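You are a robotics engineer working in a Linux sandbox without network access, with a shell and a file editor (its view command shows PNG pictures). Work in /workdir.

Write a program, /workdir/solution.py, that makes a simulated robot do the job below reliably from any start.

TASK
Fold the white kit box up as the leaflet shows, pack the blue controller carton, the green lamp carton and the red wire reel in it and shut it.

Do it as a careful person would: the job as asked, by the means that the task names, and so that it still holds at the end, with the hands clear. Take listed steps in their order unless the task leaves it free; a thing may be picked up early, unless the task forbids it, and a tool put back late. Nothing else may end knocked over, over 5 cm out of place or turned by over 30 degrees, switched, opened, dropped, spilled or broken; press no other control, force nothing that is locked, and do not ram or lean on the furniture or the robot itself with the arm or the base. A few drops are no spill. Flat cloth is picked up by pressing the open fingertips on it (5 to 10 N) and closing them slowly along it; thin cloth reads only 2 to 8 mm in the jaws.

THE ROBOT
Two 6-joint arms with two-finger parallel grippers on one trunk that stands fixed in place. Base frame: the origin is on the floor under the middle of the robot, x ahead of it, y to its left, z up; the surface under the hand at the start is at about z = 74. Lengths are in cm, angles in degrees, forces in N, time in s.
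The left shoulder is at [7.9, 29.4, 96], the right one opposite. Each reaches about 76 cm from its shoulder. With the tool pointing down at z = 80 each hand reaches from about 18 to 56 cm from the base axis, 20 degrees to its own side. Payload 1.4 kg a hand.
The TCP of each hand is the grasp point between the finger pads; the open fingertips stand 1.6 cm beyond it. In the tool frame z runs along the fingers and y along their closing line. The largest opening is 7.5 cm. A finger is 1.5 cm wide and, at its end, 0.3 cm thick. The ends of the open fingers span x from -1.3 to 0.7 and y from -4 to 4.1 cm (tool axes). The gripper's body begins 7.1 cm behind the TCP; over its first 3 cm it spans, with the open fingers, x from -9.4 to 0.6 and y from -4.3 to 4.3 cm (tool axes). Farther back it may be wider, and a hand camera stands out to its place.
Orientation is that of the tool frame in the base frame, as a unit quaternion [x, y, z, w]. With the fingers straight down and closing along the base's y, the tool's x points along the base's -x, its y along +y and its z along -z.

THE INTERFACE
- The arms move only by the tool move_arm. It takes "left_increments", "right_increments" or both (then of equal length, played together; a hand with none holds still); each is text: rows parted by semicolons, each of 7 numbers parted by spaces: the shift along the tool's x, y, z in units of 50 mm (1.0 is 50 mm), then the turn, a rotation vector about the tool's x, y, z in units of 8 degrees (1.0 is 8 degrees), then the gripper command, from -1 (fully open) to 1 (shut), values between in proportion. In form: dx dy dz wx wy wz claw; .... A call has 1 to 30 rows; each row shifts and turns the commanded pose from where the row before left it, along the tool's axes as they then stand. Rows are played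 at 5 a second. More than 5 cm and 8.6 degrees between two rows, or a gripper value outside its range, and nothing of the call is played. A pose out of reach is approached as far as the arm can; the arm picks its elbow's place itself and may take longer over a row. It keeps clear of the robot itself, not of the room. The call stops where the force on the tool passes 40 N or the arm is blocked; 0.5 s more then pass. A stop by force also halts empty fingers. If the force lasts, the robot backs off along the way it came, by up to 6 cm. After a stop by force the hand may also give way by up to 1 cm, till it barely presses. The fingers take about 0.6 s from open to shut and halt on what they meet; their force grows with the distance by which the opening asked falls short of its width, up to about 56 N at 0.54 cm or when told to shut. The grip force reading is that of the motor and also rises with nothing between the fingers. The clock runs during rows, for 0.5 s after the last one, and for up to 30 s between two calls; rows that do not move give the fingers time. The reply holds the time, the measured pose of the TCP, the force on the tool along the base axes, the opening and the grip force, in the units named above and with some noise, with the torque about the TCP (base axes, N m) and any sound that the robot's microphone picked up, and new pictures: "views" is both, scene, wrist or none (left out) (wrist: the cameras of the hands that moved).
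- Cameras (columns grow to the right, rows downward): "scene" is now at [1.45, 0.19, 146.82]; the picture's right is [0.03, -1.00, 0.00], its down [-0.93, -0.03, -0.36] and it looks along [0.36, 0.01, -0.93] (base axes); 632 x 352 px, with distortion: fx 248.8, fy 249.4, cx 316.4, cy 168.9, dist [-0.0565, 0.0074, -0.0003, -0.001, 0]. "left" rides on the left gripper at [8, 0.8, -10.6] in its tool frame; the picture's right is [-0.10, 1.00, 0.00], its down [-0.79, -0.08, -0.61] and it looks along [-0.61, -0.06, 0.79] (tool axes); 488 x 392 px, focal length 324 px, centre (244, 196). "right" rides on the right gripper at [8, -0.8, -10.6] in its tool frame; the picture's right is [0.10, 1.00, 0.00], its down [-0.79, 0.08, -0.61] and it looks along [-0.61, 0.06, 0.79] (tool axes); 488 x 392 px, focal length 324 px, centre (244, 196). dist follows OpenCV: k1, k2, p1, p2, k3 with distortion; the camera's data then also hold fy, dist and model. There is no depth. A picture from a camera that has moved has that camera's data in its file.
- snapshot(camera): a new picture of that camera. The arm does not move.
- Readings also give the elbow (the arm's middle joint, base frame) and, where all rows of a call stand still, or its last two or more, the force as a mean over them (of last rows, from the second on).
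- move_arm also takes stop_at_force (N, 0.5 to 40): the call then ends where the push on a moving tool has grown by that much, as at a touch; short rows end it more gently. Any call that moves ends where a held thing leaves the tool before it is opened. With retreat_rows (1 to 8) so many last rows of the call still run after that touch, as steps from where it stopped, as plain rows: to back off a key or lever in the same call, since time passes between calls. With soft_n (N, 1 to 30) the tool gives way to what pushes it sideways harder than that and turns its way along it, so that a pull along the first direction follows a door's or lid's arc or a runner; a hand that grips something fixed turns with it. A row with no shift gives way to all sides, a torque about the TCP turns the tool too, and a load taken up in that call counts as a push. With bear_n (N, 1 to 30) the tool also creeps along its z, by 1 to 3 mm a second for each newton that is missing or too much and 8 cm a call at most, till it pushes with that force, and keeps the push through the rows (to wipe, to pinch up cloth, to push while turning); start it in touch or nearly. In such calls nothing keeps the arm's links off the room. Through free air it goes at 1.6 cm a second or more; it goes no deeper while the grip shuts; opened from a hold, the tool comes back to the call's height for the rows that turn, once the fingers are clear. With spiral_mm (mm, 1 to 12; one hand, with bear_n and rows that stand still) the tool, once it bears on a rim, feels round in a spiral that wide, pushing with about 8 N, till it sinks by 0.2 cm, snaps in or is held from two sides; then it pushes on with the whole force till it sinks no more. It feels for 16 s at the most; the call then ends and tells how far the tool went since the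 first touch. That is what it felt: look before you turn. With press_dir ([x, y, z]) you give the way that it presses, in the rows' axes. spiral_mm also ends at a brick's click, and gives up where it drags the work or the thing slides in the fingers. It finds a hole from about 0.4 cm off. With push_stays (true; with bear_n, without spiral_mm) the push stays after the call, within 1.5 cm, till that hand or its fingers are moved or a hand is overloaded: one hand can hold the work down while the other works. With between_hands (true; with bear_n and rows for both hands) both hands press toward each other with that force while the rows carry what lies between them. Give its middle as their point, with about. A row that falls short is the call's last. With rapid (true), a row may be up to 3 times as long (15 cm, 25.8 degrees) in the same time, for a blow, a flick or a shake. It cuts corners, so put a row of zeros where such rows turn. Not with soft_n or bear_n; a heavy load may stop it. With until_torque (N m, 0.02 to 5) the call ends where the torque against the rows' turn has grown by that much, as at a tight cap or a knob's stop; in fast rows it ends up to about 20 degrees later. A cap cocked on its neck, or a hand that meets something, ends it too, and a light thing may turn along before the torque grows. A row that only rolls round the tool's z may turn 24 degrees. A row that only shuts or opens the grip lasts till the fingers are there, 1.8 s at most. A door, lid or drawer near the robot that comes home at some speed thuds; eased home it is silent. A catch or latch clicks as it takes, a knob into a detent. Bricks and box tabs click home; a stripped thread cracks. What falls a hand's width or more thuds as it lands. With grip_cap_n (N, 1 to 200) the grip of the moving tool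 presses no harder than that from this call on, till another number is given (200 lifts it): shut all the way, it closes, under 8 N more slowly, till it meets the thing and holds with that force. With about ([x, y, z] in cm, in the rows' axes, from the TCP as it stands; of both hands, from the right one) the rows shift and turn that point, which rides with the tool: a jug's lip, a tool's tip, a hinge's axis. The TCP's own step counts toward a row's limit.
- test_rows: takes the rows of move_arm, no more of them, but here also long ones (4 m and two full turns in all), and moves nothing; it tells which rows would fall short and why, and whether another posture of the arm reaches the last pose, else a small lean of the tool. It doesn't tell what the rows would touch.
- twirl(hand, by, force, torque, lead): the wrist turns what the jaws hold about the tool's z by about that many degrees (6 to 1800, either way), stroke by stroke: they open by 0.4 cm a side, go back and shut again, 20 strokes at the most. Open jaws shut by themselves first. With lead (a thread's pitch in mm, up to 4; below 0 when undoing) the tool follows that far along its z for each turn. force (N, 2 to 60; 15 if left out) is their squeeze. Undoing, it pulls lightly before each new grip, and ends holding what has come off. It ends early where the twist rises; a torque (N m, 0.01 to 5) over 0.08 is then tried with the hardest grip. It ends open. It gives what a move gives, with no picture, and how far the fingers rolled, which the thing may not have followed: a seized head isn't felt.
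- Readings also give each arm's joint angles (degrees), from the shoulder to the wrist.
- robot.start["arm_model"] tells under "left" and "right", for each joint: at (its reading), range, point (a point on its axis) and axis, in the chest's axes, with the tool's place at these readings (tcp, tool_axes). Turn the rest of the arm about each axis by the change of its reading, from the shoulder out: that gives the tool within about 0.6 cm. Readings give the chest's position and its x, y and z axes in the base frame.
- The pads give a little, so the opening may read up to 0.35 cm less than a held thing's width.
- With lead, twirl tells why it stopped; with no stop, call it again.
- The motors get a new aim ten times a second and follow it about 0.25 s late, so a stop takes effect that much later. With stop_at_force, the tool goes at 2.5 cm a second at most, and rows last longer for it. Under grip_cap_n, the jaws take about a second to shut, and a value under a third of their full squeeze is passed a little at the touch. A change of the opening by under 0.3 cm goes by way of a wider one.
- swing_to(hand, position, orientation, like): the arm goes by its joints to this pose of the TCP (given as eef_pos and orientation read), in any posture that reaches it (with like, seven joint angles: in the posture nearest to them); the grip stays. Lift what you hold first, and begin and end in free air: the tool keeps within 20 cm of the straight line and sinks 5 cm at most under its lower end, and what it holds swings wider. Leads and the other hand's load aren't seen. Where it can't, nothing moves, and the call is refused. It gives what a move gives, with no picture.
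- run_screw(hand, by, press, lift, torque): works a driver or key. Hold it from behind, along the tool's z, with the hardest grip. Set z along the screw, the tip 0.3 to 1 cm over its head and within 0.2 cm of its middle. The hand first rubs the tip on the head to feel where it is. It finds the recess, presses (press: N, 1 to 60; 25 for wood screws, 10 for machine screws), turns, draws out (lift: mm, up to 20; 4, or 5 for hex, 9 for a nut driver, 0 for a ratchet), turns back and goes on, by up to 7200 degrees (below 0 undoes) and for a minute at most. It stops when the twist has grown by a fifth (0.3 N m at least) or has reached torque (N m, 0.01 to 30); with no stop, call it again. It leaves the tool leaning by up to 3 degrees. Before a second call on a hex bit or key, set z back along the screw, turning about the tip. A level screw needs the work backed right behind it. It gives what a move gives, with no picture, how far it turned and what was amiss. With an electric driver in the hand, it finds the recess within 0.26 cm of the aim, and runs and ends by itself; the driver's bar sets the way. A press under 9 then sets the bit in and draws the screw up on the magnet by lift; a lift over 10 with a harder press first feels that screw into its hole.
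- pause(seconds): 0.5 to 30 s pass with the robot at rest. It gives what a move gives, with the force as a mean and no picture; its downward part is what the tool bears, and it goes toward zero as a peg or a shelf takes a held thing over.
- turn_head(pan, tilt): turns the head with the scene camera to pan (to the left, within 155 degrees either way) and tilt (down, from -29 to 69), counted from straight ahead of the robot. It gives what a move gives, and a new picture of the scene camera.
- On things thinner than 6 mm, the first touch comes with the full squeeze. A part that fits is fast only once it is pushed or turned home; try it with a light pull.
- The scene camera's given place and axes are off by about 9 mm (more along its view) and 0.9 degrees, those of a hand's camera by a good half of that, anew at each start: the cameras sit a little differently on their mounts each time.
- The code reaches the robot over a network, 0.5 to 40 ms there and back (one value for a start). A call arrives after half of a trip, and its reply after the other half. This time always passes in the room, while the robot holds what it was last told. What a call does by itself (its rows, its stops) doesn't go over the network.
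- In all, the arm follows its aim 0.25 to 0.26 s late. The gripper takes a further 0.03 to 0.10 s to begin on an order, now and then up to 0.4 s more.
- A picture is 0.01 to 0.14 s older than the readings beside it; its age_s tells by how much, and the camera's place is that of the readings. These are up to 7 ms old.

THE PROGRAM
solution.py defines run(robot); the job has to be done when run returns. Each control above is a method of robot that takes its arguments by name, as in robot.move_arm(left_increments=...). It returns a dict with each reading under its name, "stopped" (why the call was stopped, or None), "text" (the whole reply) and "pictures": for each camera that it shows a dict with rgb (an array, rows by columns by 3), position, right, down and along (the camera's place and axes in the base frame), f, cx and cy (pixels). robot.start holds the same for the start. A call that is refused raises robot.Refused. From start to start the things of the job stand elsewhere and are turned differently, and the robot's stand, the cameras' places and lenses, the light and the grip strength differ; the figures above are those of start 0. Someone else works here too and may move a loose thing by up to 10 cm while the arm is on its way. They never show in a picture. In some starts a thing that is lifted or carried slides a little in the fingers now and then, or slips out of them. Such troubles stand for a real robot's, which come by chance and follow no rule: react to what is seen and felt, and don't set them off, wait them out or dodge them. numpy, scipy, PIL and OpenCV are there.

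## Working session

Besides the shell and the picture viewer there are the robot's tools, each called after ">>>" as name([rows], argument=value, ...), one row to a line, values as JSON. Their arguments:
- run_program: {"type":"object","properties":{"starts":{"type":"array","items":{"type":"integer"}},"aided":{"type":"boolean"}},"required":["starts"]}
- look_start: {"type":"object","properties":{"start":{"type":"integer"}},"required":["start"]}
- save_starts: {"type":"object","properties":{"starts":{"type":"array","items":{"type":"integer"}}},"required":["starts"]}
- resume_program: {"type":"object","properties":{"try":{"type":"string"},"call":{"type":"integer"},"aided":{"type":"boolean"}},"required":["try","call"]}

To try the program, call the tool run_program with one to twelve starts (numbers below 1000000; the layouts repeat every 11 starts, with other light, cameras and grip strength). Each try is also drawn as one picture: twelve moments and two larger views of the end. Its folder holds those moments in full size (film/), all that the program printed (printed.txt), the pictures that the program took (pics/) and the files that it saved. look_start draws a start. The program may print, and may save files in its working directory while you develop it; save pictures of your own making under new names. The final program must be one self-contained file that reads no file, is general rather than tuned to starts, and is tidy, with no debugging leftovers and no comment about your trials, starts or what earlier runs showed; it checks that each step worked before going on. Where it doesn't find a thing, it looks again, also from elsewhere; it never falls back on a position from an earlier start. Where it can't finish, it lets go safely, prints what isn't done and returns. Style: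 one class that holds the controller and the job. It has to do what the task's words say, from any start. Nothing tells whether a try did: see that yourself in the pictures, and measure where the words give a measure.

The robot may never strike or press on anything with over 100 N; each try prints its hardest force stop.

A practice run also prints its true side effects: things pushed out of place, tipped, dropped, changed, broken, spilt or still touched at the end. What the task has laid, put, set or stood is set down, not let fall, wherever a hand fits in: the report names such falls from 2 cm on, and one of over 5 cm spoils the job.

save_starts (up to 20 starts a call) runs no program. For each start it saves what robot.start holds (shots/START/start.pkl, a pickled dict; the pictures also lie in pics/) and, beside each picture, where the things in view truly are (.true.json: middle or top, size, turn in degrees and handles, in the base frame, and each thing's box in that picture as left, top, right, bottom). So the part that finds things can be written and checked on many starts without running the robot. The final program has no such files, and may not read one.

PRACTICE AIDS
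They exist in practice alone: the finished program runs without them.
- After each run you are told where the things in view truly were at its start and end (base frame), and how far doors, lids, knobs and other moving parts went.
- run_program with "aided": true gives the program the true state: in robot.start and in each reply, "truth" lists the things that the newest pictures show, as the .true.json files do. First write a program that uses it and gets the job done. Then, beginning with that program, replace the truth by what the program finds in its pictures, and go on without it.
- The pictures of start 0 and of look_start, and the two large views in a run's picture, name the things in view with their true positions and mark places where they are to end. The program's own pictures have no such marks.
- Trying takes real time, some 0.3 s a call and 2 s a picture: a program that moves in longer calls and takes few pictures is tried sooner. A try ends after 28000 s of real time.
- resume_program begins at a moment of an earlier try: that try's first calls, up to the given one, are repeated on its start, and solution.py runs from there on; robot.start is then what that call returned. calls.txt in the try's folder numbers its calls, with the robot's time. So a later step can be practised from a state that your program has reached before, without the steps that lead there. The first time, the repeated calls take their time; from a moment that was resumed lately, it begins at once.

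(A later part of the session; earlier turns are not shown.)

```bash
cd /workdir && cat src/d_items.py src/e_fold.py
```

```text
    def locate(self, *names):
        """Find these items from the head, and if need be from other places with the hands."""
        missing = set(names)
        for x, y in ((None, None), (28, 46), (42, 22), (28, 14)):
            cameras = ['scene']
            if x is not None:
                self.travel({hand: (vec(x, y * SIDE[hand], TABLE + 19), tool(-X), OPEN) for hand in HANDS})
                cameras += HANDS
            for camera in cameras:
                view = self.view(camera) if missing else None
                for name in sorted(missing):
                    place = self.find_item(view, name)
                    if place is not None:
                        self.items[name] = place
                        missing.remove(name)
            if not missing:
                return self.retire(*HANDS) if x is not None else None
        raise Trouble('not found: ' + ', '.join(sorted(missing)))

    # ---------------------------------------------------------------- carrying the items

    def grasps(self, name):
        """The hands and axes that can take an item across its width, the most upright first."""
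        x, y, yaw = self.items[name]
        for lean in (0, 8, -8, 16, -16):
            for hand in sorted(HANDS, key=lambda hand: -SIDE[hand] * y):
                inward = unit((self.arm[hand].point[0] - (x, y, 0)) * [1, 1, 0])
                ways = [inward, -X, Y, -Y] if name == REEL else [level(yaw), -level(yaw)]
                for camera in sorted(ways, key=lambda way: -way @ inward):
                    R = tool(camera, camera, lean)
                    if self.reachable(hand, [(vec(x, y, TABLE + z), R) for z in (5, 0.5, 8)], OPEN) == 3:
                        yield hand, R

    def draw_in(self, name):
        """Press on an item that lies too near or too far for a grasp and slide it into reach."""
        p = vec(*self.items[name][:2], TABLE + ITEM_HEIGHT)
        hand = 'left' if p[1] > 0 else 'right'
        way = unit((self.home(hand)[0] + 6 * X - p) * [1, 1, 0]) if p[0] > 35 else X
        for lean in (15, 30, 0):
            for camera in (-X, -Y * SIDE[hand]):
                R = tool(camera, way, lean)
                if self.reachable(hand, [(p + 6 * Z, R), (p, R), (p + 7 * way, R)]) == 3:
                    self.travel({hand: (p + 2 * Z, R, 0)}, height=7, grip_cap_n=200)
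                    asked = self.press(hand, p, R, 7)
                    self.go(hand, *[self.pushing(hand, p + k * way, R, -asked * Z) for k in range(1, 8)])
                    self.go(hand, (p + 7 * way + Z, R), step=0.3)
                    return self.retire(hand)
        raise Trouble(f'the {name} is out of reach')

    def pick(self, name, choose):
        """Take an item. `choose` turns the possible grasps into a hand, its axes and a plan."""
        hand = None
        for _ in range(5):
            before, last = self.items[name], hand
            choice = choose(self.grasps(name))
            hand = choice and choice[0]
            if last not in (None, hand):
                self.retire(last)
            if choice is None:
                self.draw_in(name)
                self.locate(name)
                continue
            hand, R, plan = choice
            self.travel({hand: (vec(*before[:2], TABLE + 6), R, OPEN)}, height=8, grip_cap_n=200)
            seen = self.find_item(self.view(hand), name)
            if seen is None:
                self.retire(hand)
                self.locate(name)
                continue
            self.items[name] = seen
            twist = wrap(2 * (seen[2] - before[2])) / 2
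            if norm((seen - before)[:2]) < 1.2 and abs(twist) < 8:
                break
        else:
            raise Trouble(f'the {name} cannot be taken')
        p, R = vec(*seen[:2], TABLE + 0.45), turn(Z, twist) @ R
        self.go(hand, (p + self.settle(hand, p + 2.3 * Z, R), R), stop_at_force=14)
        self.grip(hand, 0, 14)
        if abs(self.width(hand) + 0.1 - ITEMS[name][1]) > 0.45:
            raise Trouble(f'the {name} is not between the fingers')
        self.carrying = hand, p, R
        return hand, plan

    def release(self, hand, p, R):
        """Set a held item down with the fingertips at p, let go of it and rise."""
        self.move({hand: [(p, R)]}, step=1, stop_at_force=12)
        p, R = self.aim(hand)
        if p[2] > TABLE + 1.6:
            raise Trouble('something is in the way of the item')
        self.carrying = None
        self.grip(hand, min(OPEN, self.width(hand) + 0.9))
        self.go(hand, (p - 2.5 * R[:, 2], R), (p - 2.5 * R[:, 2] + 5 * Z, R), step=2)

    def parking_place(self, name, grasps):
        """A grasp, and a free place for the item beside the working area with the tool's axes there."""
        outline = edge_points(panel_frames(self.box, self.bend), np.arange(0, len(EDGE_POINT), 8))
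        others = [place[:2] for other, place in self.items.items() if other != name]
        for hand, R in grasps:
            axes = turn(Z, 180 - heading(R[:, 0])) @ R
            for y in (38, 41, 44):
                for x in sorted(np.arange(max(self.table_edge + 7, 27), 52), key=lambda x: abs(x - 33)):
                    p = vec(x, y * SIDE[hand], TABLE + 0.55)
                    if (np.linalg.norm(outline - p, axis=1).min() > 7
                            and all(norm(p[:2] - other) > 10 for other in others)
                            and self.reachable(hand, [(p, axes), (p + 8 * Z, axes)]) == 2):
                        return hand, R, (p, axes)
        return None

    def park(self, name):
        hand, (p, R) = self.pick(name, lambda grasps: self.parking_place(name, grasps))
        line = np.linspace(self.items[name][:2], p[:2], 20)
        blocked = any(np.linalg.norm(line - place[:2], axis=1).min() < 9
                      for other, place in self.items.items() if other != name)
        height = 3.2 if blocked else 1.8
        self.travel({hand: (vec(*p[:2], TABLE + height), R, 0)}, height=height)
        self.release(hand, p, R)
        seen = self.find_item(self.view(hand), name)
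        self.retire(hand)
        if seen is None or abs(seen[1]) < 34:
            raise Trouble(f'the {name} has not arrived at the side')
        self.items[name] = seen

    def clear_table(self):
        """Put aside all items that lie where the box is to be worked on."""
        for _ in range(len(self.loose) + 3):
            self.locate(*self.loose)
            near = [name for name in self.loose if abs(self.items[name][1]) < 34]
            if not near:
                return
            self.park(max(near, key=lambda name: abs(self.items[name][1])))
        raise Trouble('the table cannot be cleared')

    # ---------------------------------------------------------------- moving the box

    def slide(self, spots, to):
        """Press on the flat blank at these spots and draw it toward the pose `to`."""
        axes = {hand: tool(-X, SIDE[hand] * Y, 12) for hand in spots}
        self.travel({hand: (spots[hand] + 2 * Z, axes[hand], 0) for hand in spots}, height=7, grip_cap_n=200)
        asked = {hand: self.press(hand, spots[hand], axes[hand], 9) for hand in spots}
        origin, change = self.at(0, 0, 0), to - self.box
        change += (14 * np.sign(change[2]) * Z if len(spots) > 1 else 1.5 * unit(change))  # the arms give
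        paths = {hand: [] for hand in spots}
        for part in np.linspace(0, 1, int(norm(change[:2]) + abs(change[2]) / 5) + 3):
            for hand, spot in spots.items():
                p = origin + part * vec(*change[:2], 0) + turn(Z, part * change[2]) @ (spot - origin)
                paths[hand].append(self.pushing(hand, p, axes[hand], -asked[hand] * Z))
        if not self.move(paths, wait=1):
            raise Trouble('the blank does not slide')
        self.move({hand: [(path[-1][0] + (TABLE + 1.3 - path[-1][0][2]) * Z, axes[hand])]
                   for hand, path in paths.items()}, step=0.3)
        self.box = to
        self.retire(*spots)

    def facing_away(self):
        return vec(max(min(36, self.leaflet - 32), self.table_edge + 6), 0, -90)

    def line_up(self, goal):
        """Slide the flat blank one stroke toward a pose: with one hand to shift it, with two to turn it."""
        shift, spin = (goal - self.box)[:2], wrap(goal[2] - self.box[2])
        middle = self.at(0, 0, CARD)
        if norm(shift) > 6 or abs(spin) < 5:
            hand = 'left' if middle[1] > 0 else 'right'
            spot = middle + 4 * unit((self.arm[hand].point[0] - middle) * [1, 1, 0])
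            self.slide({hand: spot}, vec(*goal[:2], self.box[2]))
        else:
            spin = spin / np.ceil(abs(spin) / 46)
            self.slide({hand: middle + 10.5 * SIDE[hand] * level(90 - spin / 2) for hand in HANDS},
                       vec(*goal[:2], self.box[2] + spin))
        self.look(moved=2)

    def carry_path(self, goal):
        """The hand and the poses that take the box, held by an upright side, farthest toward goal."""
        change = vec(*(goal - self.box)[:2], wrap(goal[2] - self.box[2]))
        sides = [side for side in HANDS if self.bend[side + ' side'] > 70]
        best = 0, None, None
        for lean, hand, side, way in product((0, 15, -15, 25, -25), HANDS, sides, (1, -1)):
            path = []
            for part in np.linspace(0, 1, 11):
                x, y, yaw = self.box + part * change
                axes, spot = turn(Z, yaw), vec(-8.65 * SIDE[side], 1.5 * way - 0.05 * lean, 2.7)
                path.append((vec(x, y, TABLE) + axes @ spot, tool(way * axes[:, 1], axes[:, 1], lean)))
            count = self.reachable(hand, path, 3)
            if count > best[0]:
                count = min(count, self.reachable(hand, [(p + 6 * Z, R) for p, R in path], 3))
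                best = max(best, (count, hand, path[:count]), key=lambda option: option[0])
            if best[0] == len(path):
                break
        if best[0] < 2:
            raise Trouble('the box is out of reach')
        return best[1], best[2], self.box + change * (best[0] - 1) / 10

    def carry(self, goal):
        """Take the box by a side and draw it over the table toward a pose."""
        hand, path, _ = self.carry_path(goal)
        self.approach(hand, path[0][0] + 5.5 * Z, path[0][1], 4)
        again, path, end = self.carry_path(goal)
        if again != hand:
            return self.retire(hand)
        self.travel({hand: (path[0][0] + 3.6 * Z, path[0][1], 4)}, height=6)
        self.go(hand, path[0], stop_at_force=12)
        self.grip(hand, 0, 20)
        self.go(hand, *path, step=1.5, angle=5, wait=2)
        self.box = end
        self.grip(hand, 3)
        self.go(hand, (path[-1][0] + 4 * Z, path[-1][1]), step=1.5)
        self.retire(hand)
        self.look(moved=1.5)

    def station(self, goal, slack=2.0):
        """Have the box at this pose, with the items out of its way."""
        self.look()
        for _ in range(12):
            if norm((goal - self.box)[:2]) < slack and abs(wrap(goal[2] - self.box[2])) < 3 * slack:
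                return
            self.clear_table()
            upright = max(self.bend['left side'], self.bend['right side']) > 70
            (self.carry if upright else self.line_up)(goal)
        raise Trouble('the box cannot be brought into place')

    # ---------------------------------------------------------------- folding

    def approach(self, hand, p, R, opening, height=9):
        """Hover at a pose over the box and make sure from there that it still is where it was."""
        self.travel({hand: (p, R, opening)}, height, grip_cap_n=200)
        self.check_place(hand)

    def check_place(self, hand):
        before = self.box
        self.look(hand)
        if norm((self.box - before)[:2]) > 1.5 or abs(wrap(self.box[2] - before[2])) > 6:
            raise Trouble('the box has moved')

    def hold(self, hand, spot, force, lean, sideways=0.0):
        """Hold the box down at a spot of its frame with the shut fingers."""
        R = tool(-X, SIDE[hand] * Y, lean)
        self.approach(hand, self.at(*spot[:2], max(7, spot[2] + 4)) - 2 * R[:, 2], R, 0)
        p = self.at(*spot)
        p += self.settle(hand, p + 1.2 * Z, R) * [1, 1, 0]
        asked = self.press(hand, p, R, force)
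        if np.any(sideways):
            self.go(hand, self.pushing(hand, p, R, sideways - asked * Z), step=0.4)

    def lift_off(self, hand):
        """Take a hand that has been holding the box down off it and aside."""
        p, R = self.pose(hand)
        self.go(hand, (p + Z, R), step=0.5)
        self.go(hand, (p + 4 * Z - 3 * R[:, 2], R), step=2)
        self.retire(hand)

    def crease(self, name):
        """Where a panel lying on the table is hinged, its way out, and the way along for the camera."""
        out = self.way(PANELS[name][2])
        along = np.cross(Z, out)
        return self.at(*FOLDS[name].hinge, CARD / 2), out, along if along[0] < 0 else -along

    def follow(self, hand, *steps):
        """Push along a path of (p, R, force), making up for the give of the soft arm."""
        for p, R, force in steps:
            goal = p + FLEX * force * [1, 1, 0]
            for _ in range(4):
                self.go(hand, self.pushing(hand, goal + self.lead[hand], R, force), step=0.7, angle=4)
                miss = (goal - self.pose(hand)[0]) * [1, 1, 0]
                self.lead[hand] = self.lead[hand] + 0.8 * miss * min(1, 2 / norm(miss))
                if norm(self.lead[hand]) > 6:
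                    raise Trouble(f'the {hand} hand is held back')
                if norm(miss) < 0.7:
                    break

    def pinch(self, hand, name):
        """Break a crease: one fingertip presses beside it while the other lifts the panel's edge."""
        length = FOLDS[name].length
        wide = length + 1.5

        def astride(inner, width, lean):
            return inner + width / 2 * raised(out, -lean), tool(along, out, lean)

        hinge, out, along = self.crease(name)
        self.approach(hand, *astride(hinge - 0.7 * out + 7 * Z, wide, 0), wide)
        hinge, out, along = self.crease(name)
        lean = 3.0
        hinge = hinge + CARD / 2 * Z
        hinge += self.settle(hand, *astride(hinge - 0.7 * out + 1.3 * Z, wide, lean)) * [1, 1, 0]
        inner = hinge - 0.7 * out
        push = -self.press(hand, *astride(inner, wide, lean), 24, inner) * Z
        for _ in range(3):
            torque = 100 * np.cross(Z, out) @ self.read[hand + '_torque']
            balance = torque / (self.force(hand)[2] * wide / 2)  # 1: all on the inner tip, -1: the outer
            if 0.2 < balance < 0.85:
                break
            lean += np.clip(2 * (balance - 0.5), -2, 1.2)
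            self.go(hand, self.pushing(hand, *astride(inner, wide, lean), push, inner))
        self.go(hand, self.pushing(hand, *astride(inner, length + 0.6, lean), push, inner))
        holding = self.play({hand: [(self.q[hand], 0)]}, wait=3, grip_cap_n=17)
        while holding and lean > -33 and self.width(hand) > length - 1.5:
            self.bend[name] = max(self.bend[name], rest_after(9 - lean))
            lean -= 4.4
            width = self.width(hand)
            inner = hinge - max(0, width + 0.15 - length) * out
            holding = self.move({hand: [self.pushing(hand, *astride(inner, width, lean), push, inner)]}, angle=1.5)
        self.call('pause', seconds=2)
        self.go(hand, (*astride(hinge - 0.4 * out + 0.9 * Z, wide, lean), wide), step=0.7, wait=2)
        self.go(hand, (hinge + length / 2 * out + 7 * Z, tool(along)))
        self.look(hand, moved=1)

    def slip_under(self, hand, name, depth):
        """Slide the shut fingers along the table under a panel's raised edge."""
        hinge, out, along = self.crease(name)
        R, start = tool(along, out, 42), hinge + (FOLDS[name].length + 1.5) * out + 0.3 * Z
        self.travel({hand: (start + 1.5 * Z, R, 0)}, height=8)
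        fix = self.settle(hand, start, R)
        self.go(hand, (start + fix[2] * Z - (1.5 + depth) * out, R), step=0.7)

    def overbend(self, hand, name, peak):
        """Push a panel round its crease to the peak angle and let it spring back."""
        hinge, out, along = self.crease(name)
        length, rest = FOLDS[name].length, self.bend[name]

        def arc(angle):
            radius = np.interp(angle, [30, 80], [length - 1.1, 1.3 + 0.4 * length])
            normal = raised(out, angle + 90)
            R = tool(along, out, np.interp(angle, [0, 40, 70, 130], [42, 38, 25, 10]))
            p = hinge + radius * raised(out, angle) - 0.3 * normal * (angle > 45)
            return p, R, CREASE_MOMENT / radius * normal * (angle > rest)

        self.working = {name: (0, 112), **{ear: (-51, 4) for ear in CREASES if PANELS[ear][0] == name}}
        self.slip_under(hand, name, 0.9)
        first = max(65, rest + 15)
        self.go(hand, *[self.pushing(hand, *arc(angle)) for angle in np.arange(20, first, 10)], step=0.7)
        self.follow(hand, *[arc(angle) for angle in np.linspace(first, peak, int((peak - first) / 20) + 2)])
        self.call('pause', seconds=3)
        self.bend[name] = rest_after(peak - 10)
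        back = min(70, self.bend[name] - 5)
        R = arc(back)[1]
        self.go(hand, *[arc(angle)[:2] for angle in np.linspace(peak, back, 6)],
                (hinge + 4 * out + 4 * Z, R), step=0.9, angle=5)
        self.go(hand, (hinge + 4 * out + 9 * Z, tool(along, out, 15)))

    def fold_up(self, hand, name):
        """Fold a panel up from the table so that it stays at its angle."""
        fold, holder = FOLDS[name], OTHER[hand]
        peak = fold.peak
        for _ in range(7):
            if self.bend[name] >= fold.enough:
                return self.retire(hand)
            if self.bend[name] < 10:
                self.pinch(hand, name)
                continue
            self.retire(hand)
            self.hold(holder, (*fold.hold, CARD), 26, 26)
            self.overbend(hand, name, peak)
            self.lift_off(holder)
            self.look(hand, moved=1)
            if self.bend[name] > 40:
                peak = min(175, peak + max(0, fold.enough + 3 - self.bend[name]) / 0.667)
        raise Trouble(f'the {name} does not stay up')

    def fold_side(self, hand):
        self.station(self.facing_away(), 4)
        self.fold_up(hand, hand + ' side')

    def turn_ear(self, hand, name, peak):
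        """Take an ear from above and swing it inward round its upright crease."""
        _, crease, out, outline = PANELS[name]

        def held(angle, way):
            axes, origin = (part[NAMES.index(name)] for part in panel_frames(self.box, {**self.bend, name: angle}))
            spot = np.sign(outline[0][0]) * 11.4 * X + crease + (3.3 if way < 0 else 4.6) * out
            return origin + axes @ spot, tool(way * axes @ out)

        angles = np.linspace(self.bend[name], peak, 18)
        count, way = max((self.reachable(hand, [held(angle, way) for angle in angles]), -way) for way in (1, -1))
        way = -way
        if count < 6:
            raise Trouble(f'the {name} is out of reach')
        p, R = held(angles[0], way)
        self.travel({hand: (p + 4.5 * Z, R, 3.5)}, height=8)
        self.go(hand, (p + self.settle(hand, p + 3 * Z, R), R), stop_at_force=12)
        self.grip(hand, 0, 45)
        self.go(hand, *[held(angle, way) for angle in angles[:count]])
        self.call('pause', seconds=1.5)
        self.bend[name] = rest_after(angles[count - 1] - 3)
        self.go(hand, *[held(angle, way) for angle in np.linspace(angles[count - 1], self.bend[name], 6)])
        self.grip(hand, 2.2)
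        p, R = self.aim(hand)
        self.go(hand, (p + 3 * Z, R), (p + 7 * Z, R), step=1.5)
        self.look(hand)

    def fold_ears(self, end):
        """Fold in the two ears at one end while the other hand holds the other end down."""
        self.working = {f'{side} {end} ear': (-51, 115) for side in HANDS}
        self.station(LID_TO_RIGHT, 3)
        hand, spot = ('left', (0, 11, CARD)) if end == 'front' else ('right', (0, -11, CARD))
        self.hold(OTHER[hand], spot, 22, 30)
        for name in self.working:
            peak = 160
            for _ in range(4):
                if self.bend[name] < 84:
                    self.turn_ear(hand, name, peak)
                    peak += 4 * (self.bend[name] > 70)
            if self.bend[name] < 81:
                raise Trouble(f'the {name} does not stay in')
        self.retire(hand)
        self.lift_off(OTHER[hand])
```

```bash
cd /workdir && cat src/f_wall.py src/g_pack.py src/h_lid.py src/y_job.py
```

```text
    # ---------------------------------------------------------------- the double front wall

    def raise_wall(self, hand):
        """Stand the front wall up by the edge of the inner wall, and let it sink half way back."""
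        hinge, out, along = self.crease('front wall')

        def arc(angle, radius=None):
            radius = radius or np.interp(angle, [0, 30, 100], [9.5, 9, 8.8])
            lean = np.interp(angle, [0, 40, 70, 100], [42, 38, 25, 15])
            return hinge + radius * raised(out, angle), tool(along, out, lean)

        self.slip_under(hand, 'inner wall', 1.1)
        self.bend['front wall'], self.working = 42, {'front wall': (0, 70), 'inner wall': (0, 50)}
        self.go(hand, *[arc(angle) for angle in range(10, 101, 10)], step=0.7, angle=4, wait=3)
        self.go(hand, *[arc(angle) for angle in (85, 70, 55, 42)], arc(42, 12.5), step=1)
        self.go(hand, (hinge + 9 * out + 14 * Z, tool(along, out, 15)))
        self.look(hand)
        if self.bend['front wall'] < 25:
            raise Trouble('the front wall has not come up')

    def form_top(self, hand):
        """Crease the narrow wall top: grip down to the front wall, lower it and turn the hand up."""
        hinge, out, along = self.crease('front wall')

        def astride(angle, lean, back=0):
            inner = hinge + 4.3 * raised(out, angle) + CARD / 2 * raised(out, angle + 90)
            width = (hinge + 5.1 * raised(out, angle) - inner) @ raised(out, -lean) + CARD / 2
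            R = tool(along, out, lean)
            return inner + width / 2 * raised(out, -lean) - back * R[:, 2], R

        rest = self.bend['front wall']
        lean = 83 - rest
        self.travel({hand: (*astride(rest, lean, 8.5), 3)}, height=11)
        hinge += self.settle(hand, *astride(rest, lean, 7.5))
        self.go(hand, astride(rest, lean), step=1.2, wait=1)
        self.grip(hand, 0, 30)
        self.working = {'front wall': (0, 70), 'wall top': (0, 75)}
        for angle, lean, force in ((30, lean, 5), (22, lean, 9), (15, 40, 10), (13, 28, 10), (12, 15, 10),
                                   (11, 2, 10), (10, -10, 10)):
            self.go(hand, self.pushing(hand, *astride(angle, lean), -force * Z), step=0.5, angle=3)
        self.call('pause', seconds=2)
        self.go(hand, astride(20, -5), astride(35, 0), step=0.7, angle=4)
        self.grip(hand, 3)
        self.bend.update({'front wall': 27, 'wall top': 45, 'inner wall': 17})
        self.go(hand, astride(42, -5, 3), astride(42, -10, 8), step=1.2)
        self.go(hand, (hinge + 9 * out + 14 * Z, tool(along, out, 15)))
        self.look(hand)
        if self.bend['wall top'] < 25:
            raise Trouble('the wall top is not creased')

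    def roll_over(self, hand):
        """Stand the front wall up with the outer finger, and roll the inner wall in with the other."""
        hinge, out, along = self.crease('front wall')

        def standing(angle, width=OPEN, back=0):
            R = tool(along, out, 42)
            outer = hinge + 4.2 * raised(out, angle) - CARD / 2 * raised(out, angle + 90) - back * R[:, 2]
            push = 0.06 * angle * raised(out, angle + 90) * (angle > rest)
            return (*self.pushing(hand, outer - width / 2 * raised(out, -42), R, push, outer), width)

        def hook(roll):
            inner = (hinge + 5.1 * Z + 0.7 * raised(out, 90 + np.interp(roll, [60, 120, 180], [45, 85, 90]))
                     + np.interp(roll, [90, 180], [3.3, 3.9]) * raised(out, 90 + roll) + CARD / 2 * raised(out, roll))
            lean = np.interp(roll, [70, 90, 150], [42, 25, 0])
            width = ((hinge - inner) @ out + CARD / 2) / cos(lean)
            push = np.interp(roll, [70, 140], [-5, 0]) * out
            return (*self.pushing(hand, inner + width / 2 * raised(out, -lean), tool(along, out, lean), push), width)

        rest = min(self.bend['front wall'], 60) - 5
        p, R = hinge + 12 * out + 13 * Z, tool(along, out, 42)
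        self.travel({hand: (p, R, OPEN)}, height=13)
        hinge += self.settle(hand, *standing(rest, back=7)[:2])
        self.go(hand, *[standing(angle) for angle in np.linspace(rest, 90, 7)], step=1, wait=1)
        self.go(hand, *[standing(90, width) for width in (7, 6.5, 6, 5.5, 5)])
        self.bend.update({'front wall': 48, 'wall top': 48, 'inner wall': 30})
        self.working = {'front wall': (0, 97), 'inner wall': (12, 70)}
        for roll in range(70, 181, 10):
            self.go(hand, hook(roll), step=0.6, angle=5, grip_cap_n=30)
            if roll < 150 and self.force(hand)[2] > 18:
                raise Trouble('an ear is in the way of the inner wall')
        self.grip(hand, 0, 30)
        for _ in range(8):
            if self.force(hand)[2] < 1.5 or self.width(hand) < 1.1:
                break
            p, R = self.aim(hand)
            self.go(hand, (p + 0.3 * Z, R), wait=3)
        self.grip(hand, 0, 45)
        self.bend['inner wall'] = 55

    def latch(self, hand):
        """Rock the clamped double wall inward till its tabs click into the floor."""
        _, out, along = self.crease('front wall')
        self.grip(hand, 0, 25)
        p = self.aim(hand)[0]
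        for lean in (-4, -8, -12, -15, 0, 5, -8, -14, -18):
            if self.heard.count('click') < 2:
                self.go(hand, (p, tool(along, out, lean)), wait=3)
        self.go(hand, (p, tool(along)), wait=2)
        self.grip(hand, 2.6)
        self.go(hand, (p + 4 * Z, tool(along)), step=1)
        self.go(hand, (p + 11 * Z, tool(along)))
        if 'click' not in self.heard:
            raise Trouble('the tabs have not clicked into the floor')
        self.bend.update({'front wall': 90, 'wall top': 79, 'inner wall': 100})
        self.working = {'front wall': (0, 97)}
        self.call('pause', seconds=4)
        self.look(hand, moved=1)
        if self.bend['front wall'] < 75:
            self.bend.update({'wall top': 48, 'inner wall': 55})
            raise Trouble('the front wall has sprung open')
        self.bend.update({'front wall': 90, 'left front ear': 90, 'right front ear': 90})

    def fold_front(self):
        hand, holder = 'left', 'right'
        self.station(LID_TO_RIGHT, 3)
        flat = self.bend['front wall'] < 25 and self.bend['wall top'] < 25
        for _ in range(4):
            if flat and self.bend['inner wall'] < 10:
                self.pinch(hand, 'inner wall')
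        self.retire(hand)
        self.hold(holder, (0, 0.4, CARD), 24, 29)
        if flat:
            self.raise_wall(hand)
        if self.bend['wall top'] < 25:
            self.form_top(hand)
        self.heard = ''
        self.roll_over(hand)
        self.lift_off(holder)
        self.latch(hand)
        self.retire(hand)


    # ---------------------------------------------------------------- the lid's panels and the packing

    def fold_flap(self):
        self.station(LID_TO_RIGHT, 3)
        self.fold_up('right', 'flap')

    def fold_wing(self, side):
        self.station(LID_TO_ROBOT)
        self.fold_up(OTHER[side], side + ' wing')

    def packing_pose(self, name, hand, R):
        """The pose in which a hand that has taken an item with the axes R sets it down in the box."""
        x, y = PLACES[name]
        camera = self.way({BLUE: -SIDE[hand] * Y, GREEN: X, REEL: self.reel_end * Y}[name])
        return self.at(x, 0.25 + self.reel_end * y, CARD + 0.5), turn(Z, heading(camera) - heading(R[:, 0])) @ R

    def packing_grasp(self, name, grasps):
        for hand, R in grasps:
            p, axes = self.packing_pose(name, hand, R)
            if self.reachable(hand, [(p + 7 * Z, axes), (p, axes)]) == 2:
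                return hand, R, R
        return None

    def pack(self, name):
        self.station(PACKING)
        self.locate(*self.loose)
        self.reel_end = self.reel_end or -np.sign(self.items[REEL][1])
        hand, taken = self.pick(name, lambda grasps: self.packing_grasp(name, grasps))
        p, R = self.packing_pose(name, hand, taken)
        self.travel({hand: (vec(*p[:2], TABLE + 6.9), R, 0)}, height=6.9)
        self.check_place(hand)
        view = self.view(hand)
        view.mask[:] = 0
        tip = self.pose(hand)[0]
        seen = self.find_item(view, name, tip[2] - TABLE - 0.45)
        if seen is None or norm(seen[:2] - tip[:2]) > 2.5:
            raise Trouble(f'the {name} has shifted in the fingers')
        p, R = self.packing_pose(name, hand, taken)
        along = level(heading(R[:, 0]))
        p -= along * (along[:2] @ (seen[:2] - tip[:2]))
        self.release(hand, p + self.settle(hand, p + 6.1 * Z, R), R)
        self.loose.remove(name)
        seen = self.find_item(self.view(hand), name, CARD)
        self.retire(hand)

    # ---------------------------------------------------------------- the lid

    def lift_lid(self, hand):
        """Lift the lid by a wing, which breaks the back wall's crease, and let it sink back."""
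        hinge, out = self.at(0, 6.65, CARD / 2), self.way(Y)

        def wing(angle):
            return hinge + self.way(8.2 * X) + 11.5 * raised(out, angle) + 1.7 * raised(out, angle + 90), tool(out)

        p, R = wing(self.bend['back wall'])
        self.travel({hand: (p + 4.5 * Z, R, 3.5)}, height=9)
        self.go(hand, (p + self.settle(hand, p + 3.3 * Z, R), R), stop_at_force=12)
        self.working['back wall'] = 0, 97
        self.grip(hand, 0, 12)
        self.go(hand, *[wing(angle) for angle in np.linspace(self.bend['back wall'], 58, 8)], step=1.2)
        self.call('pause', seconds=1.5)
        self.bend['back wall'] = 27
        self.go(hand, *[wing(angle) for angle in np.linspace(58, 27, 4)], step=1.2)
        self.grip(hand, 3)
        self.go(hand, (wing(27)[0] + 4.5 * Z, R), (self.at(6, 24, 16), tool(out + self.way(X), out, 20)))
        self.look(hand)

    def on_lid(self, angle, radius=5.5, lean=20, force=None):
        """The pose and the push of a fingertip behind the lid, when that stands at this angle."""
        out = self.way(Y)
        normal = raised(out, angle + 90)
        p = (self.at(0, 6.65, CARD / 2) + 5.1 * raised(out, min(angle, 90))
             + radius * raised(out, angle) - 0.3 * normal)
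        return p, tool(self.way(X), out, lean), (force or 19 / (radius + 5.1 * (angle <= 90))) * normal

    def swing_lid(self, hand):
        """Get under the lid, stand the back wall up and bring the lid over the box."""
        hinge, out = self.at(0, 6.65, CARD / 2), self.way(Y)
        R = tool(self.way(X), out, 42)

        def flank(angle):
            return hinge + 17.15 * raised(out, angle) + 4 * R[:, 2] - 0.96 * raised(out, 138), R

        self.go(hand, (self.at(0, 30, 12), R, 0), grip_cap_n=200)
        self.go(hand, (flank(18)[0] + 5 * out, R), flank(18), step=2)
        self.bend.update({'back wall': 51, 'lid': 50})
        self.working['lid'] = 0, 100
        self.go(hand, *[flank(angle) for angle in (30, 40, 50, 58)], step=1.2)
        self.lead[hand] = np.zeros(3)
        self.follow(hand, *[self.on_lid(*part) for part in (
            (70, 7.5, 42), (80, 6.5, 40), (90, 6, 35), (100, 6, 30), (112, 6, 25), (124, 6), (133, 6), (144,))])

    def tuck(self, hand, pusher):
        """Bend the flap in with one hand so that it passes inside the front wall, and shut the lid."""
        out = self.way(Y)
        R = tool(self.way(X), -out, 22)

        def on_flap(angle):
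            edge = self.at(0, 6.65, 5.25) + 12.25 * raised(out, 151) + 4.3 * raised(out, 151 + angle)
            return edge + 1.6 * R[:, 2] - 0.55 * raised(out, 22), R, 0.08 * max(0, angle - 55) * raised(out, 241 + angle)

        p, axes = self.pose(hand)
        self.go(hand, (p + 0.7 * Z, axes), (self.at(0, -10.5, 8.5), R), step=1)
        self.follow(pusher, self.on_lid(151))
        self.settle(hand, on_flap(50)[0] - 1.2 * out + 0.5 * Z, R)
        self.follow(hand, *[on_flap(angle) for angle in (58, 70, 82, 94, 106)])
        self.follow(pusher, *[self.on_lid(angle, force=force) for angle, force in ((156, 3.3), (160, 5), (164, 7), (168, 8))])
        self.go(hand, (self.at(0, -8, 7), R), (self.at(0, -14, 12), R), step=1)
        self.follow(pusher, *[self.on_lid(angle, force=8) for angle in (173, 178, 182)])
        self.call('pause', seconds=2)
        self.bend.update({'back wall': 88, 'lid': 93, 'flap': 87})
        p, R = self.aim(pusher)
        self.go(pusher, (p + 5 * Z, R), step=1)

    def shut_lid(self):
        hand, holder = 'right', 'left'
        self.station(PACKING, 2.5)
        self.hold(holder, (0, -6.3, 5.4), 26, 32, 4 * self.way(Y))
        for _ in range(3):
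            if self.bend['back wall'] < 18:
                self.lift_lid(hand)
        self.swing_lid(hand)
        self.tuck(holder, hand)
        self.retire(*HANDS)
        self.call('pause', seconds=10)
        self.look()
    # ---------------------------------------------------------------- the job

    def prepare(self):
        self.persist(self.survey)
        self.persist(self.calibrate)
        self.locate(*ITEMS)
        self.persist(self.clear_table)
        self.persist(self.station, self.facing_away())
        self.persist(self.calibrate)

    def steps(self):
        return [('make room', self.prepare),
                ('fold the left side', lambda: self.persist(self.fold_side, 'left')),
                ('fold the right side', lambda: self.persist(self.fold_side, 'right')),
                ('fold the front ears', lambda: self.persist(self.fold_ears, 'front')),
                ('fold the back ears', lambda: self.persist(self.fold_ears, 'back')),
                ('fold the double front wall', lambda: self.persist(self.fold_front)),
                ('fold the flap', lambda: self.persist(self.fold_flap)),
                ('fold the right wing', lambda: self.persist(self.fold_wing, 'right')),
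                ('fold the left wing', lambda: self.persist(self.fold_wing, 'left')),
                *[(f'pack the {name}', lambda name=name: self.persist(self.pack, name)) for name in ITEMS],
                ('shut the lid', lambda: self.persist(self.shut_lid))]

    def work(self):
        steps = self.steps()
        for done, (_, step) in enumerate(steps):
            self.working = {}
            try:
                step()
            except (Trouble, self.robot.Refused) as trouble:
                print(f'Stopped: {trouble}. Not done: ' + '; '.join(text for text, _ in steps[done:]) + '.')
                return


def run(robot):
    KitBoxPacker(robot).work()
```

```bash
cd /workdir && grep -n "def lid" -A75 dev/mech.py | head -130; ls runs | tail -20; tail -60 runs/060_start2/log.txt | cut -c1-200
```

```text
292:    def lid(s):
293-        u=s.RB[:,1]; h='right'; cam=s.RB[:,0]; H=s.at(0,6.65,0.15)
294-        def dirn(a): return cos(a)*u+sin(a)*Z
295-        def wing(a): return H+8.2*cam+11.5*dirn(a)+1.7*dirn(a+90),tool(u,u,0)
296-        p,R=wing(0); s.travel(h,p+4*Z,R,3.5,z=83); s.settle(h); s.go(h,(p,R)); s.grip(h,0,12); s.rep('wing',h)
297-        for A in ((8,16),(24,32),(40,48),(53,58)): s.go(h,*[wing(a) for a in A],step=1.2); s.rep('lift',h)
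298-        s.call('pause',seconds=1.5); s.rep('lifted',h)
299-        s.go(h,*[wing(a) for a in np.linspace(58,27,4)],step=1.2); s.grip(h,3); p,R=s.aim[h]; s.go(h,(p-4.5*R[:,2],R),(s.at(6,24,15),tool(u+cam,u,20)),(s.at(0,30,11),tool(cam,u,42))); s.grip(h,0); s.rep('free',h)
300-        def arc(t,r,lean):
301-            b=min(t,90); n=dirn(t+90); return H+5.1*dirn(b)+r*dirn(t)-0.3*n,tool(cam,u,lean),20/(r+5.1*(t<=90))*n
302-        def flank(t,d=4):
303-            R=tool(cam,u,42); return H+17.15*dirn(t)+d*R[:,2]-(0.2+0.19*d)*dirn(138),R,1.2*dirn(t+90)
304-        p,R,_=flank(20); s.go(h,(p+5*u,R),(p,R),step=2); s.rep('under',h); s.bias=np.zeros(3)
305-        s.go(h,*[flank(t)[:2] for t in (30,40,50,58)],step=1.2); s.rep('flank',h)
306-        s.follow(h,[arc(*a) for a in ((70,7.5,42),(80,6.5,40),(90,6,35),(100,6,30),(112,6,25),(124,6,20),(133,6,20))],'arc')
307-        s.call('snapshot',camera='scene'); s.call('snapshot',camera='right'); s.save()
308-        s.follow(h,[arc(144,5.5,20)],'shut'); s.P('TUCK',s.n); s.save()
309-    def tuck(s):
310-        u=s.RB[:,1]; h='right'; cam=s.RB[:,0]; H=s.at(0,6.65,5.25); o='left'
311-        def dirn(a): return cos(a)*u+sin(a)*Z
312-        def arc(t,r=5.5,F=None): n=dirn(t+90); return H+r*dirn(t)-0.3*n,tool(cam,u,20),(F or 18/r)*n
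313-        R=tool(cam,-u,22); p,R0=s.aim[o]; p=s.pose(o)[0]
314-        s.go(o,(p+0.7*Z,s.pose(o)[1]),(s.at(0,-10.5,8.5),R),step=1); s.rep('holder off',o)
315-        s.follow(h,[arc(151)],'shut')
316-        hinge=H+12.25*dirn(151)
317-        def push(f): return hinge+4.3*dirn(151+f)+1.6*R[:,2]-0.55*dirn(22),R,3.8*max(0,f-55)/48*dirn(151+f+90)
318-        s.go(o,(push(50)[0]-1.2*u+0.5*Z,R),hold=1); s.settle(o); s.rep('ready',o); rb=s.bias; s.bias=np.zeros(3)
319-        s.follow(o,[push(f) for f in (58,70,82,94,106)],'tuck'); s.bias=rb
320-        s.call('snapshot',camera='left')
321-        s.follow(h,[arc(156),arc(160,F=5),arc(164,F=7),arc(168,F=8)],'shut'); s.rep('left',o)
322-        s.go(o,(s.at(0,-8,7),R),(s.at(0,-14,12),R),step=1); s.rep('left off',o)
323-        s.follow(h,[arc(173,F=8),arc(178,F=8),arc(182,F=8)],'shut'); s.call('pause',seconds=2); s.rep('down',h)
324-        s.go(h,s.up(h,84),step=1); s.rep('off',h); s.home('left','right'); s.call('pause',seconds=15); s.call('snapshot',camera='scene'); s.rep('end',h)
046_start14
046_start17
046_start2
047_start2
048_start2
049_start2
049_start7
049_start9
050_start2
051_start2
052_start2
052_start7
053_start2
054_start2
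055_start2
056_start2
057_start2
058_start2
059_start2
060_start2
839 lift_lid/grip r[ 8.1 18.1  1.7] F[-1 -1  2] w0.3 FL=59 LW=90 RW=90 B35.0,1.7,179 t0
840 shut_lid/lift_lid r[ 8.2 11.8 11. ] F[ 2  4 -3] w0.3 BW=46 FL=59 LW=90 RW=90 B35.0,1.2,180 t7
841 shut_lid/lift_lid l[ 0.4 -6.1  5.1] F[ 0 -7 21] w0.0 r[ 8.3 11.8 11. ] F[ 1  4 -2] w0.3 BW=47 FL=59 LW=90 RW=90 B35.0,1.1,179 t7
842 shut_lid/lift_lid r[ 8.2 15.4  7.1] F[ 0 -2  2] w0.3 BW=29 LID=9 FL=59 LW=90 RW=90 B35.0,1.0,179 t0
843 lift_lid/grip r[ 8.1 15.6  7.1] F[ 0 -1  0] w3.0 BW=15 FL=59 LW=90 RW=90 B35.0,1.0,179 t0
844 shut_lid/lift_lid BW=15 FL=59 LW=90 RW=90 B35.0,1.0,179 t0
847 look r 0.58 box [ 35.7   0.7 178.2] err [ 0.7 -0.3 -0.8] FW=88 WT=80 IW=100 BW=15 FL=60 RS=89 RF=90 RB=89 RW=92 LS=95(90) LF=90 LB=85 LW=96(90)
848 lift_lid/travel r[ 8.4 17.1  9.4] F[-2 -2  0] w3.5 BW=15 FL=59 LW=90 RW=90 B35.0,1.0,179 t0
849 lift_lid/settle r[ 8.3 17.   8.3] F[0 0 1] w3.5 BW=15 FL=59 LW=90 RW=90 B35.0,1.0,179 t0
850 lift_lid/settle r[ 8.2 17.2  8.2] F[1 0 1] w3.5 BW=15 FL=59 LW=90 RW=90 B35.0,1.0,179 t0
851 shut_lid/lift_lid r[ 8.1 17.2  5.1] F[-1  0  1] w3.5 BW=15 FL=59 LW=90 RW=90 B35.0,1.0,179 t0
852 lift_lid/grip r[ 8.  17.3  4.9] F[ 1  1 -1] w0.3 BW=15 FL=59 LW=90 RW=90 B35.0,1.0,179 t0
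853 shut_lid/lift_lid r[ 8.1 11.7 10.9] F[ 3  4 -2] w0.3 BW=46 LID=-3 FL=59 LW=90 RW=90 B35.0,0.9,179 t5
854 shut_lid/lift_lid l[ 0.4 -6.7  5.2] F[-1 -4 18] w0.0 r[ 8.1 11.8 10.9] F[ 1  4 -2] w0.3 BW=45 LID=-2 FL=59 LW=90 RW=90 B34.9,0.9,179 t5
855 shut_lid/lift_lid r[ 8.1 15.6  7. ] F[ 1 -2  1] w0.3 BW=24 LID=7 FL=59 LW=90 RW=90 B34.9,0.8,179 t0
856 lift_lid/grip r[ 8.1 15.8  7. ] F[ 0 -1  1] w3.0 BW=17 FL=59 LW=90 RW=90 B34.9,0.8,179 t0
857 shut_lid/lift_lid BW=17 FL=59 LW=90 RW=90 B34.9,0.8,179 t0
860 look r 0.70 box [ 35.6   0.6 178.7] err [ 0.7 -0.2 -0.3] FW=88 WT=80 IW=100 BW=17 FL=59 RS=89 RF=90 RB=88 RW=91 LS=95(90) LF=90 LB=85 LW=96(90)
861 lift_lid/travel r[ 8.3 17.   9.7] F[-2 -2  0] w3.5 BW=17 FL=59 LW=90 RW=90 B34.9,0.8,179 t0
862 lift_lid/settle r[ 8.3 16.9  8.7] F[-1  0  1] w3.5 BW=17 FL=59 LW=90 RW=90 B34.9,0.8,179 t0
863 lift_lid/settle r[ 8.3 17.2  8.3] F[ 0 -1  0] w3.5 BW=17 FL=59 LW=90 RW=90 B34.9,0.8,179 t0
864 shut_lid/lift_lid r[ 8.3 17.1  5.2] F[0 0 1] w3.5 BW=17 FL=59 LW=90 RW=90 B34.9,0.8,179 t0
865 lift_lid/grip r[ 8.2 17.1  5. ] F[ 0 -1  1] w0.3 BW=17 FL=59 LW=90 RW=90 B34.9,0.8,179 t0
866 shut_lid/lift_lid r[ 8.2 11.7 11.1] F[ 1  4 -2] w0.3 BW=47 LID=-3 FL=59 LW=90 RW=89 B34.9,0.8,179 t7
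867 shut_lid/lift_lid l[ 0.2 -6.8  5.2] F[-1 -5 17] w0.0 r[ 8.3 11.8 11.1] F[1 2 0] w0.3 BW=46 LID=-2 FL=59 LW=90 RW=89 B34.9,0.8,179 t7
868 shut_lid/lift_lid r[ 8.1 15.5  7. ] F[-2 -2  1] w0.3 BW=26 LID=8 FL=59 LW=90 RW=90 B34.9,0.7,179 t0
869 lift_lid/grip r[ 8.1 15.8  7. ] F[-1  0  0] w3.0 BW=17 FL=59 LW=90 RW=90 B34.9,0.7,179 t0
870 shut_lid/lift_lid BW=17 FL=59 LW=90 RW=90 B34.9,0.7,179 t0
873 look r 0.68 box [ 35.6   0.4 178.7] err [ 0.7 -0.3 -0.3] FW=88 WT=81 IW=100 BW=17 FL=58 RS=89 RF=90 RB=88 RW=91 LS=95(90) LF=90 LB=85 LW=96(90)
874 shut_lid/swing_lid r[-0.  30.1 11.9] F[ 2 -1  1] w0.0 BW=17 FL=59 LW=90 RW=90 B34.9,0.7,179 t0
875 shut_lid/swing_lid r[ 0.2 21.4  1.6] F[-1  6  1] w0.0 BW=19 FL=60 LW=90 RW=90 B34.9,0.7,179 t0
876 shut_lid/swing_lid r[-0.  13.7 10.9] F[ 0  2 -1] w0.0 BW=53 LID=9 FL=59 LW=90 RW=90 B34.9,0.7,179 t0
877 swing_lid/follow r[ 0.2 11.1 11.9] F[ 1  1 -1] w0.0 BW=65 LID=9 FL=59 LW=90 RW=90 B34.9,0.7,179 t0
878 swing_lid/follow r[-0.   8.6 11.9] F[3 2 0] w0.0 BW=76 LID=9 FL=59 LW=90 RW=90 B34.9,0.7,179 t0
879 swing_lid/follow r[-0.3  6.5 11.7] F[3 2 0] w0.0 BW=86 LID=9 FL=59 LW=90 RW=90 B34.9,0.7,179 t0
880 swing_lid/follow r[-0.2  5.4 11.8] F[3 2 0] w0.0 BW=90 LID=10 FL=59 LW=90 RW=90 B34.9,0.7,179 t0
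881 swing_lid/follow r[-0.2  4.5 11.4] F[2 3 2] w0.0 BW=90 LID=19 FL=59 LW=90 RW=90 B34.9,0.7,179 t0
882 swing_lid/follow r[-0.1  3.1 10.8] F[3 3 1] w0.0 BW=90 LID=31 FL=59 LW=90 RW=90 B34.9,0.7,179 t0
883 swing_lid/follow r[ 0.1  2.9 10.1] F[1 3 2] w0.0 BW=90 LID=36 FL=59 LW=90 RW=90 B34.9,0.7,179 t0
884 swing_lid/follow r[0.3 2.2 9.1] F[0 2 3] w0.0 BW=90 LID=48 FL=59 LW=90 RW=90 B34.9,0.7,179 t0
885 shut_lid/tuck l[ -0.1 -10.2   8.2] F[ 0  1 -2] w0.0 BW=90 LID=49 FL=59 LW=90 RW=90 B34.9,0.7,179 t0
886 tuck/follow r[0.3 2.1 8.4] F[3 3 2] w0.0 BW=90 LID=54 FL=59 LW=90 RW=90 B34.9,0.7,179 t0
887 tuck/settle l[ 0.2 -9.1  8.3] F[ 4 -1  1] w0.0 BW=90 LID=55 FL=59 LW=90 RW=90 B34.9,0.7,179 t0
888 tuck/settle l[-0.1 -9.   8.5] F[ 3 -1  0] w0.0 BW=90 LID=55 FL=59 LW=90 RW=90 B34.9,0.7,179 t0
889 tuck/follow l[ 0.2 -7.6  7.3] F[2 0 0] w0.0 BW=90 LID=55 FL=59 LW=90 RW=90 B34.9,0.7,179 t0
890 tuck/follow l[ 0.2 -7.1  6.5] F[ 3 -1  1] w0.0 BW=90 LID=55 FL=62 LW=90 RW=90 B34.9,0.7,179 t0
891 tuck/follow l[ 0.2 -6.6  5.7] F[ 0 -3  1] w0.0 BW=90 LID=55 FL=75 LW=90 RW=90 B34.9,0.7,179 t0
892 tuck/follow l[ 0.2 -6.1  5.4] F[  3 -10  10] w0.0 BW=90 LID=55 FL=83 LW=90 RW=90 B34.9,0.7,179 t0
893 tuck/follow l[ 0.3 -4.9  5.3] F[  2 -13  16] w0.0 BW=90 LID=58 FL=86 LW=90 RW=90 B34.8,-0.4,178 t0
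894 tuck/follow r[0.4 2.8 8. ] F[ 3  8 11] w0.0 BW=90 LID=58 FL=86 LW=90 RW=90 B34.8,-0.4,178 t0
895 tuck/follow r[0.5 2.7 8. ] F[ 2 12 15] w0.0 BW=90 LID=58 FL=86 LW=90 RW=90 B34.8,-0.4,178 t0
896 tuck/follow r[0.5 2.7 8. ] F[ 1 15 16] w0.0 BW=90 LID=58 FL=86 LW=90 RW=90 B34.8,-0.4,178 t0
897 tuck/follow r[0.5 2.6 7.9] F[ 2 16 21] w0.0 BW=91 LID=58 FL=87 LW=90 RW=90 B34.8,-0.4,178 t0
898 tuck/follow r[0.5 2.5 7.9] F[-2 20 30] w0.0 BW=91 LID=58 FL=87 LW=90 RW=90 B34.8,-0.4,178 t0
899 tuck/follow r[0.5 2.5 7.9] F[-1 21 32] w0.0 BW=91 LID=58 FL=87 LW=90 RW=90 B34.8,-0.4,178 t0
900   ! right hand out of reach, approached as far as the arm can: row 1 (row 1: the arm would meet the other arm; short by 0.4 cm and 0.0 degrees)
900 tuck/follow r[0.5 2.5 7.8] F[ 0 21 31] w0.0 BW=91 LID=58 FL=87 LW=90 RW=90 B34.8,-0.4,178 t0
900 TROUBLE the right hand was stopped: out of reach ['shut_lid', 'tuck', 'follow', 'go']
900 <lambda> r[0.5 2.5 7.8] F[ 0 21 31] w0.0 BW=91 LID=58 FL=87 LW=90 RW=90 B34.8,-0.4,178 t0
900 FAILED RuntimeError(Trouble('the right hand was stopped: out of reach')) [('<lambda>', 1649), ('persist', 61), ('persist', 561), ('logged', 59)]
```

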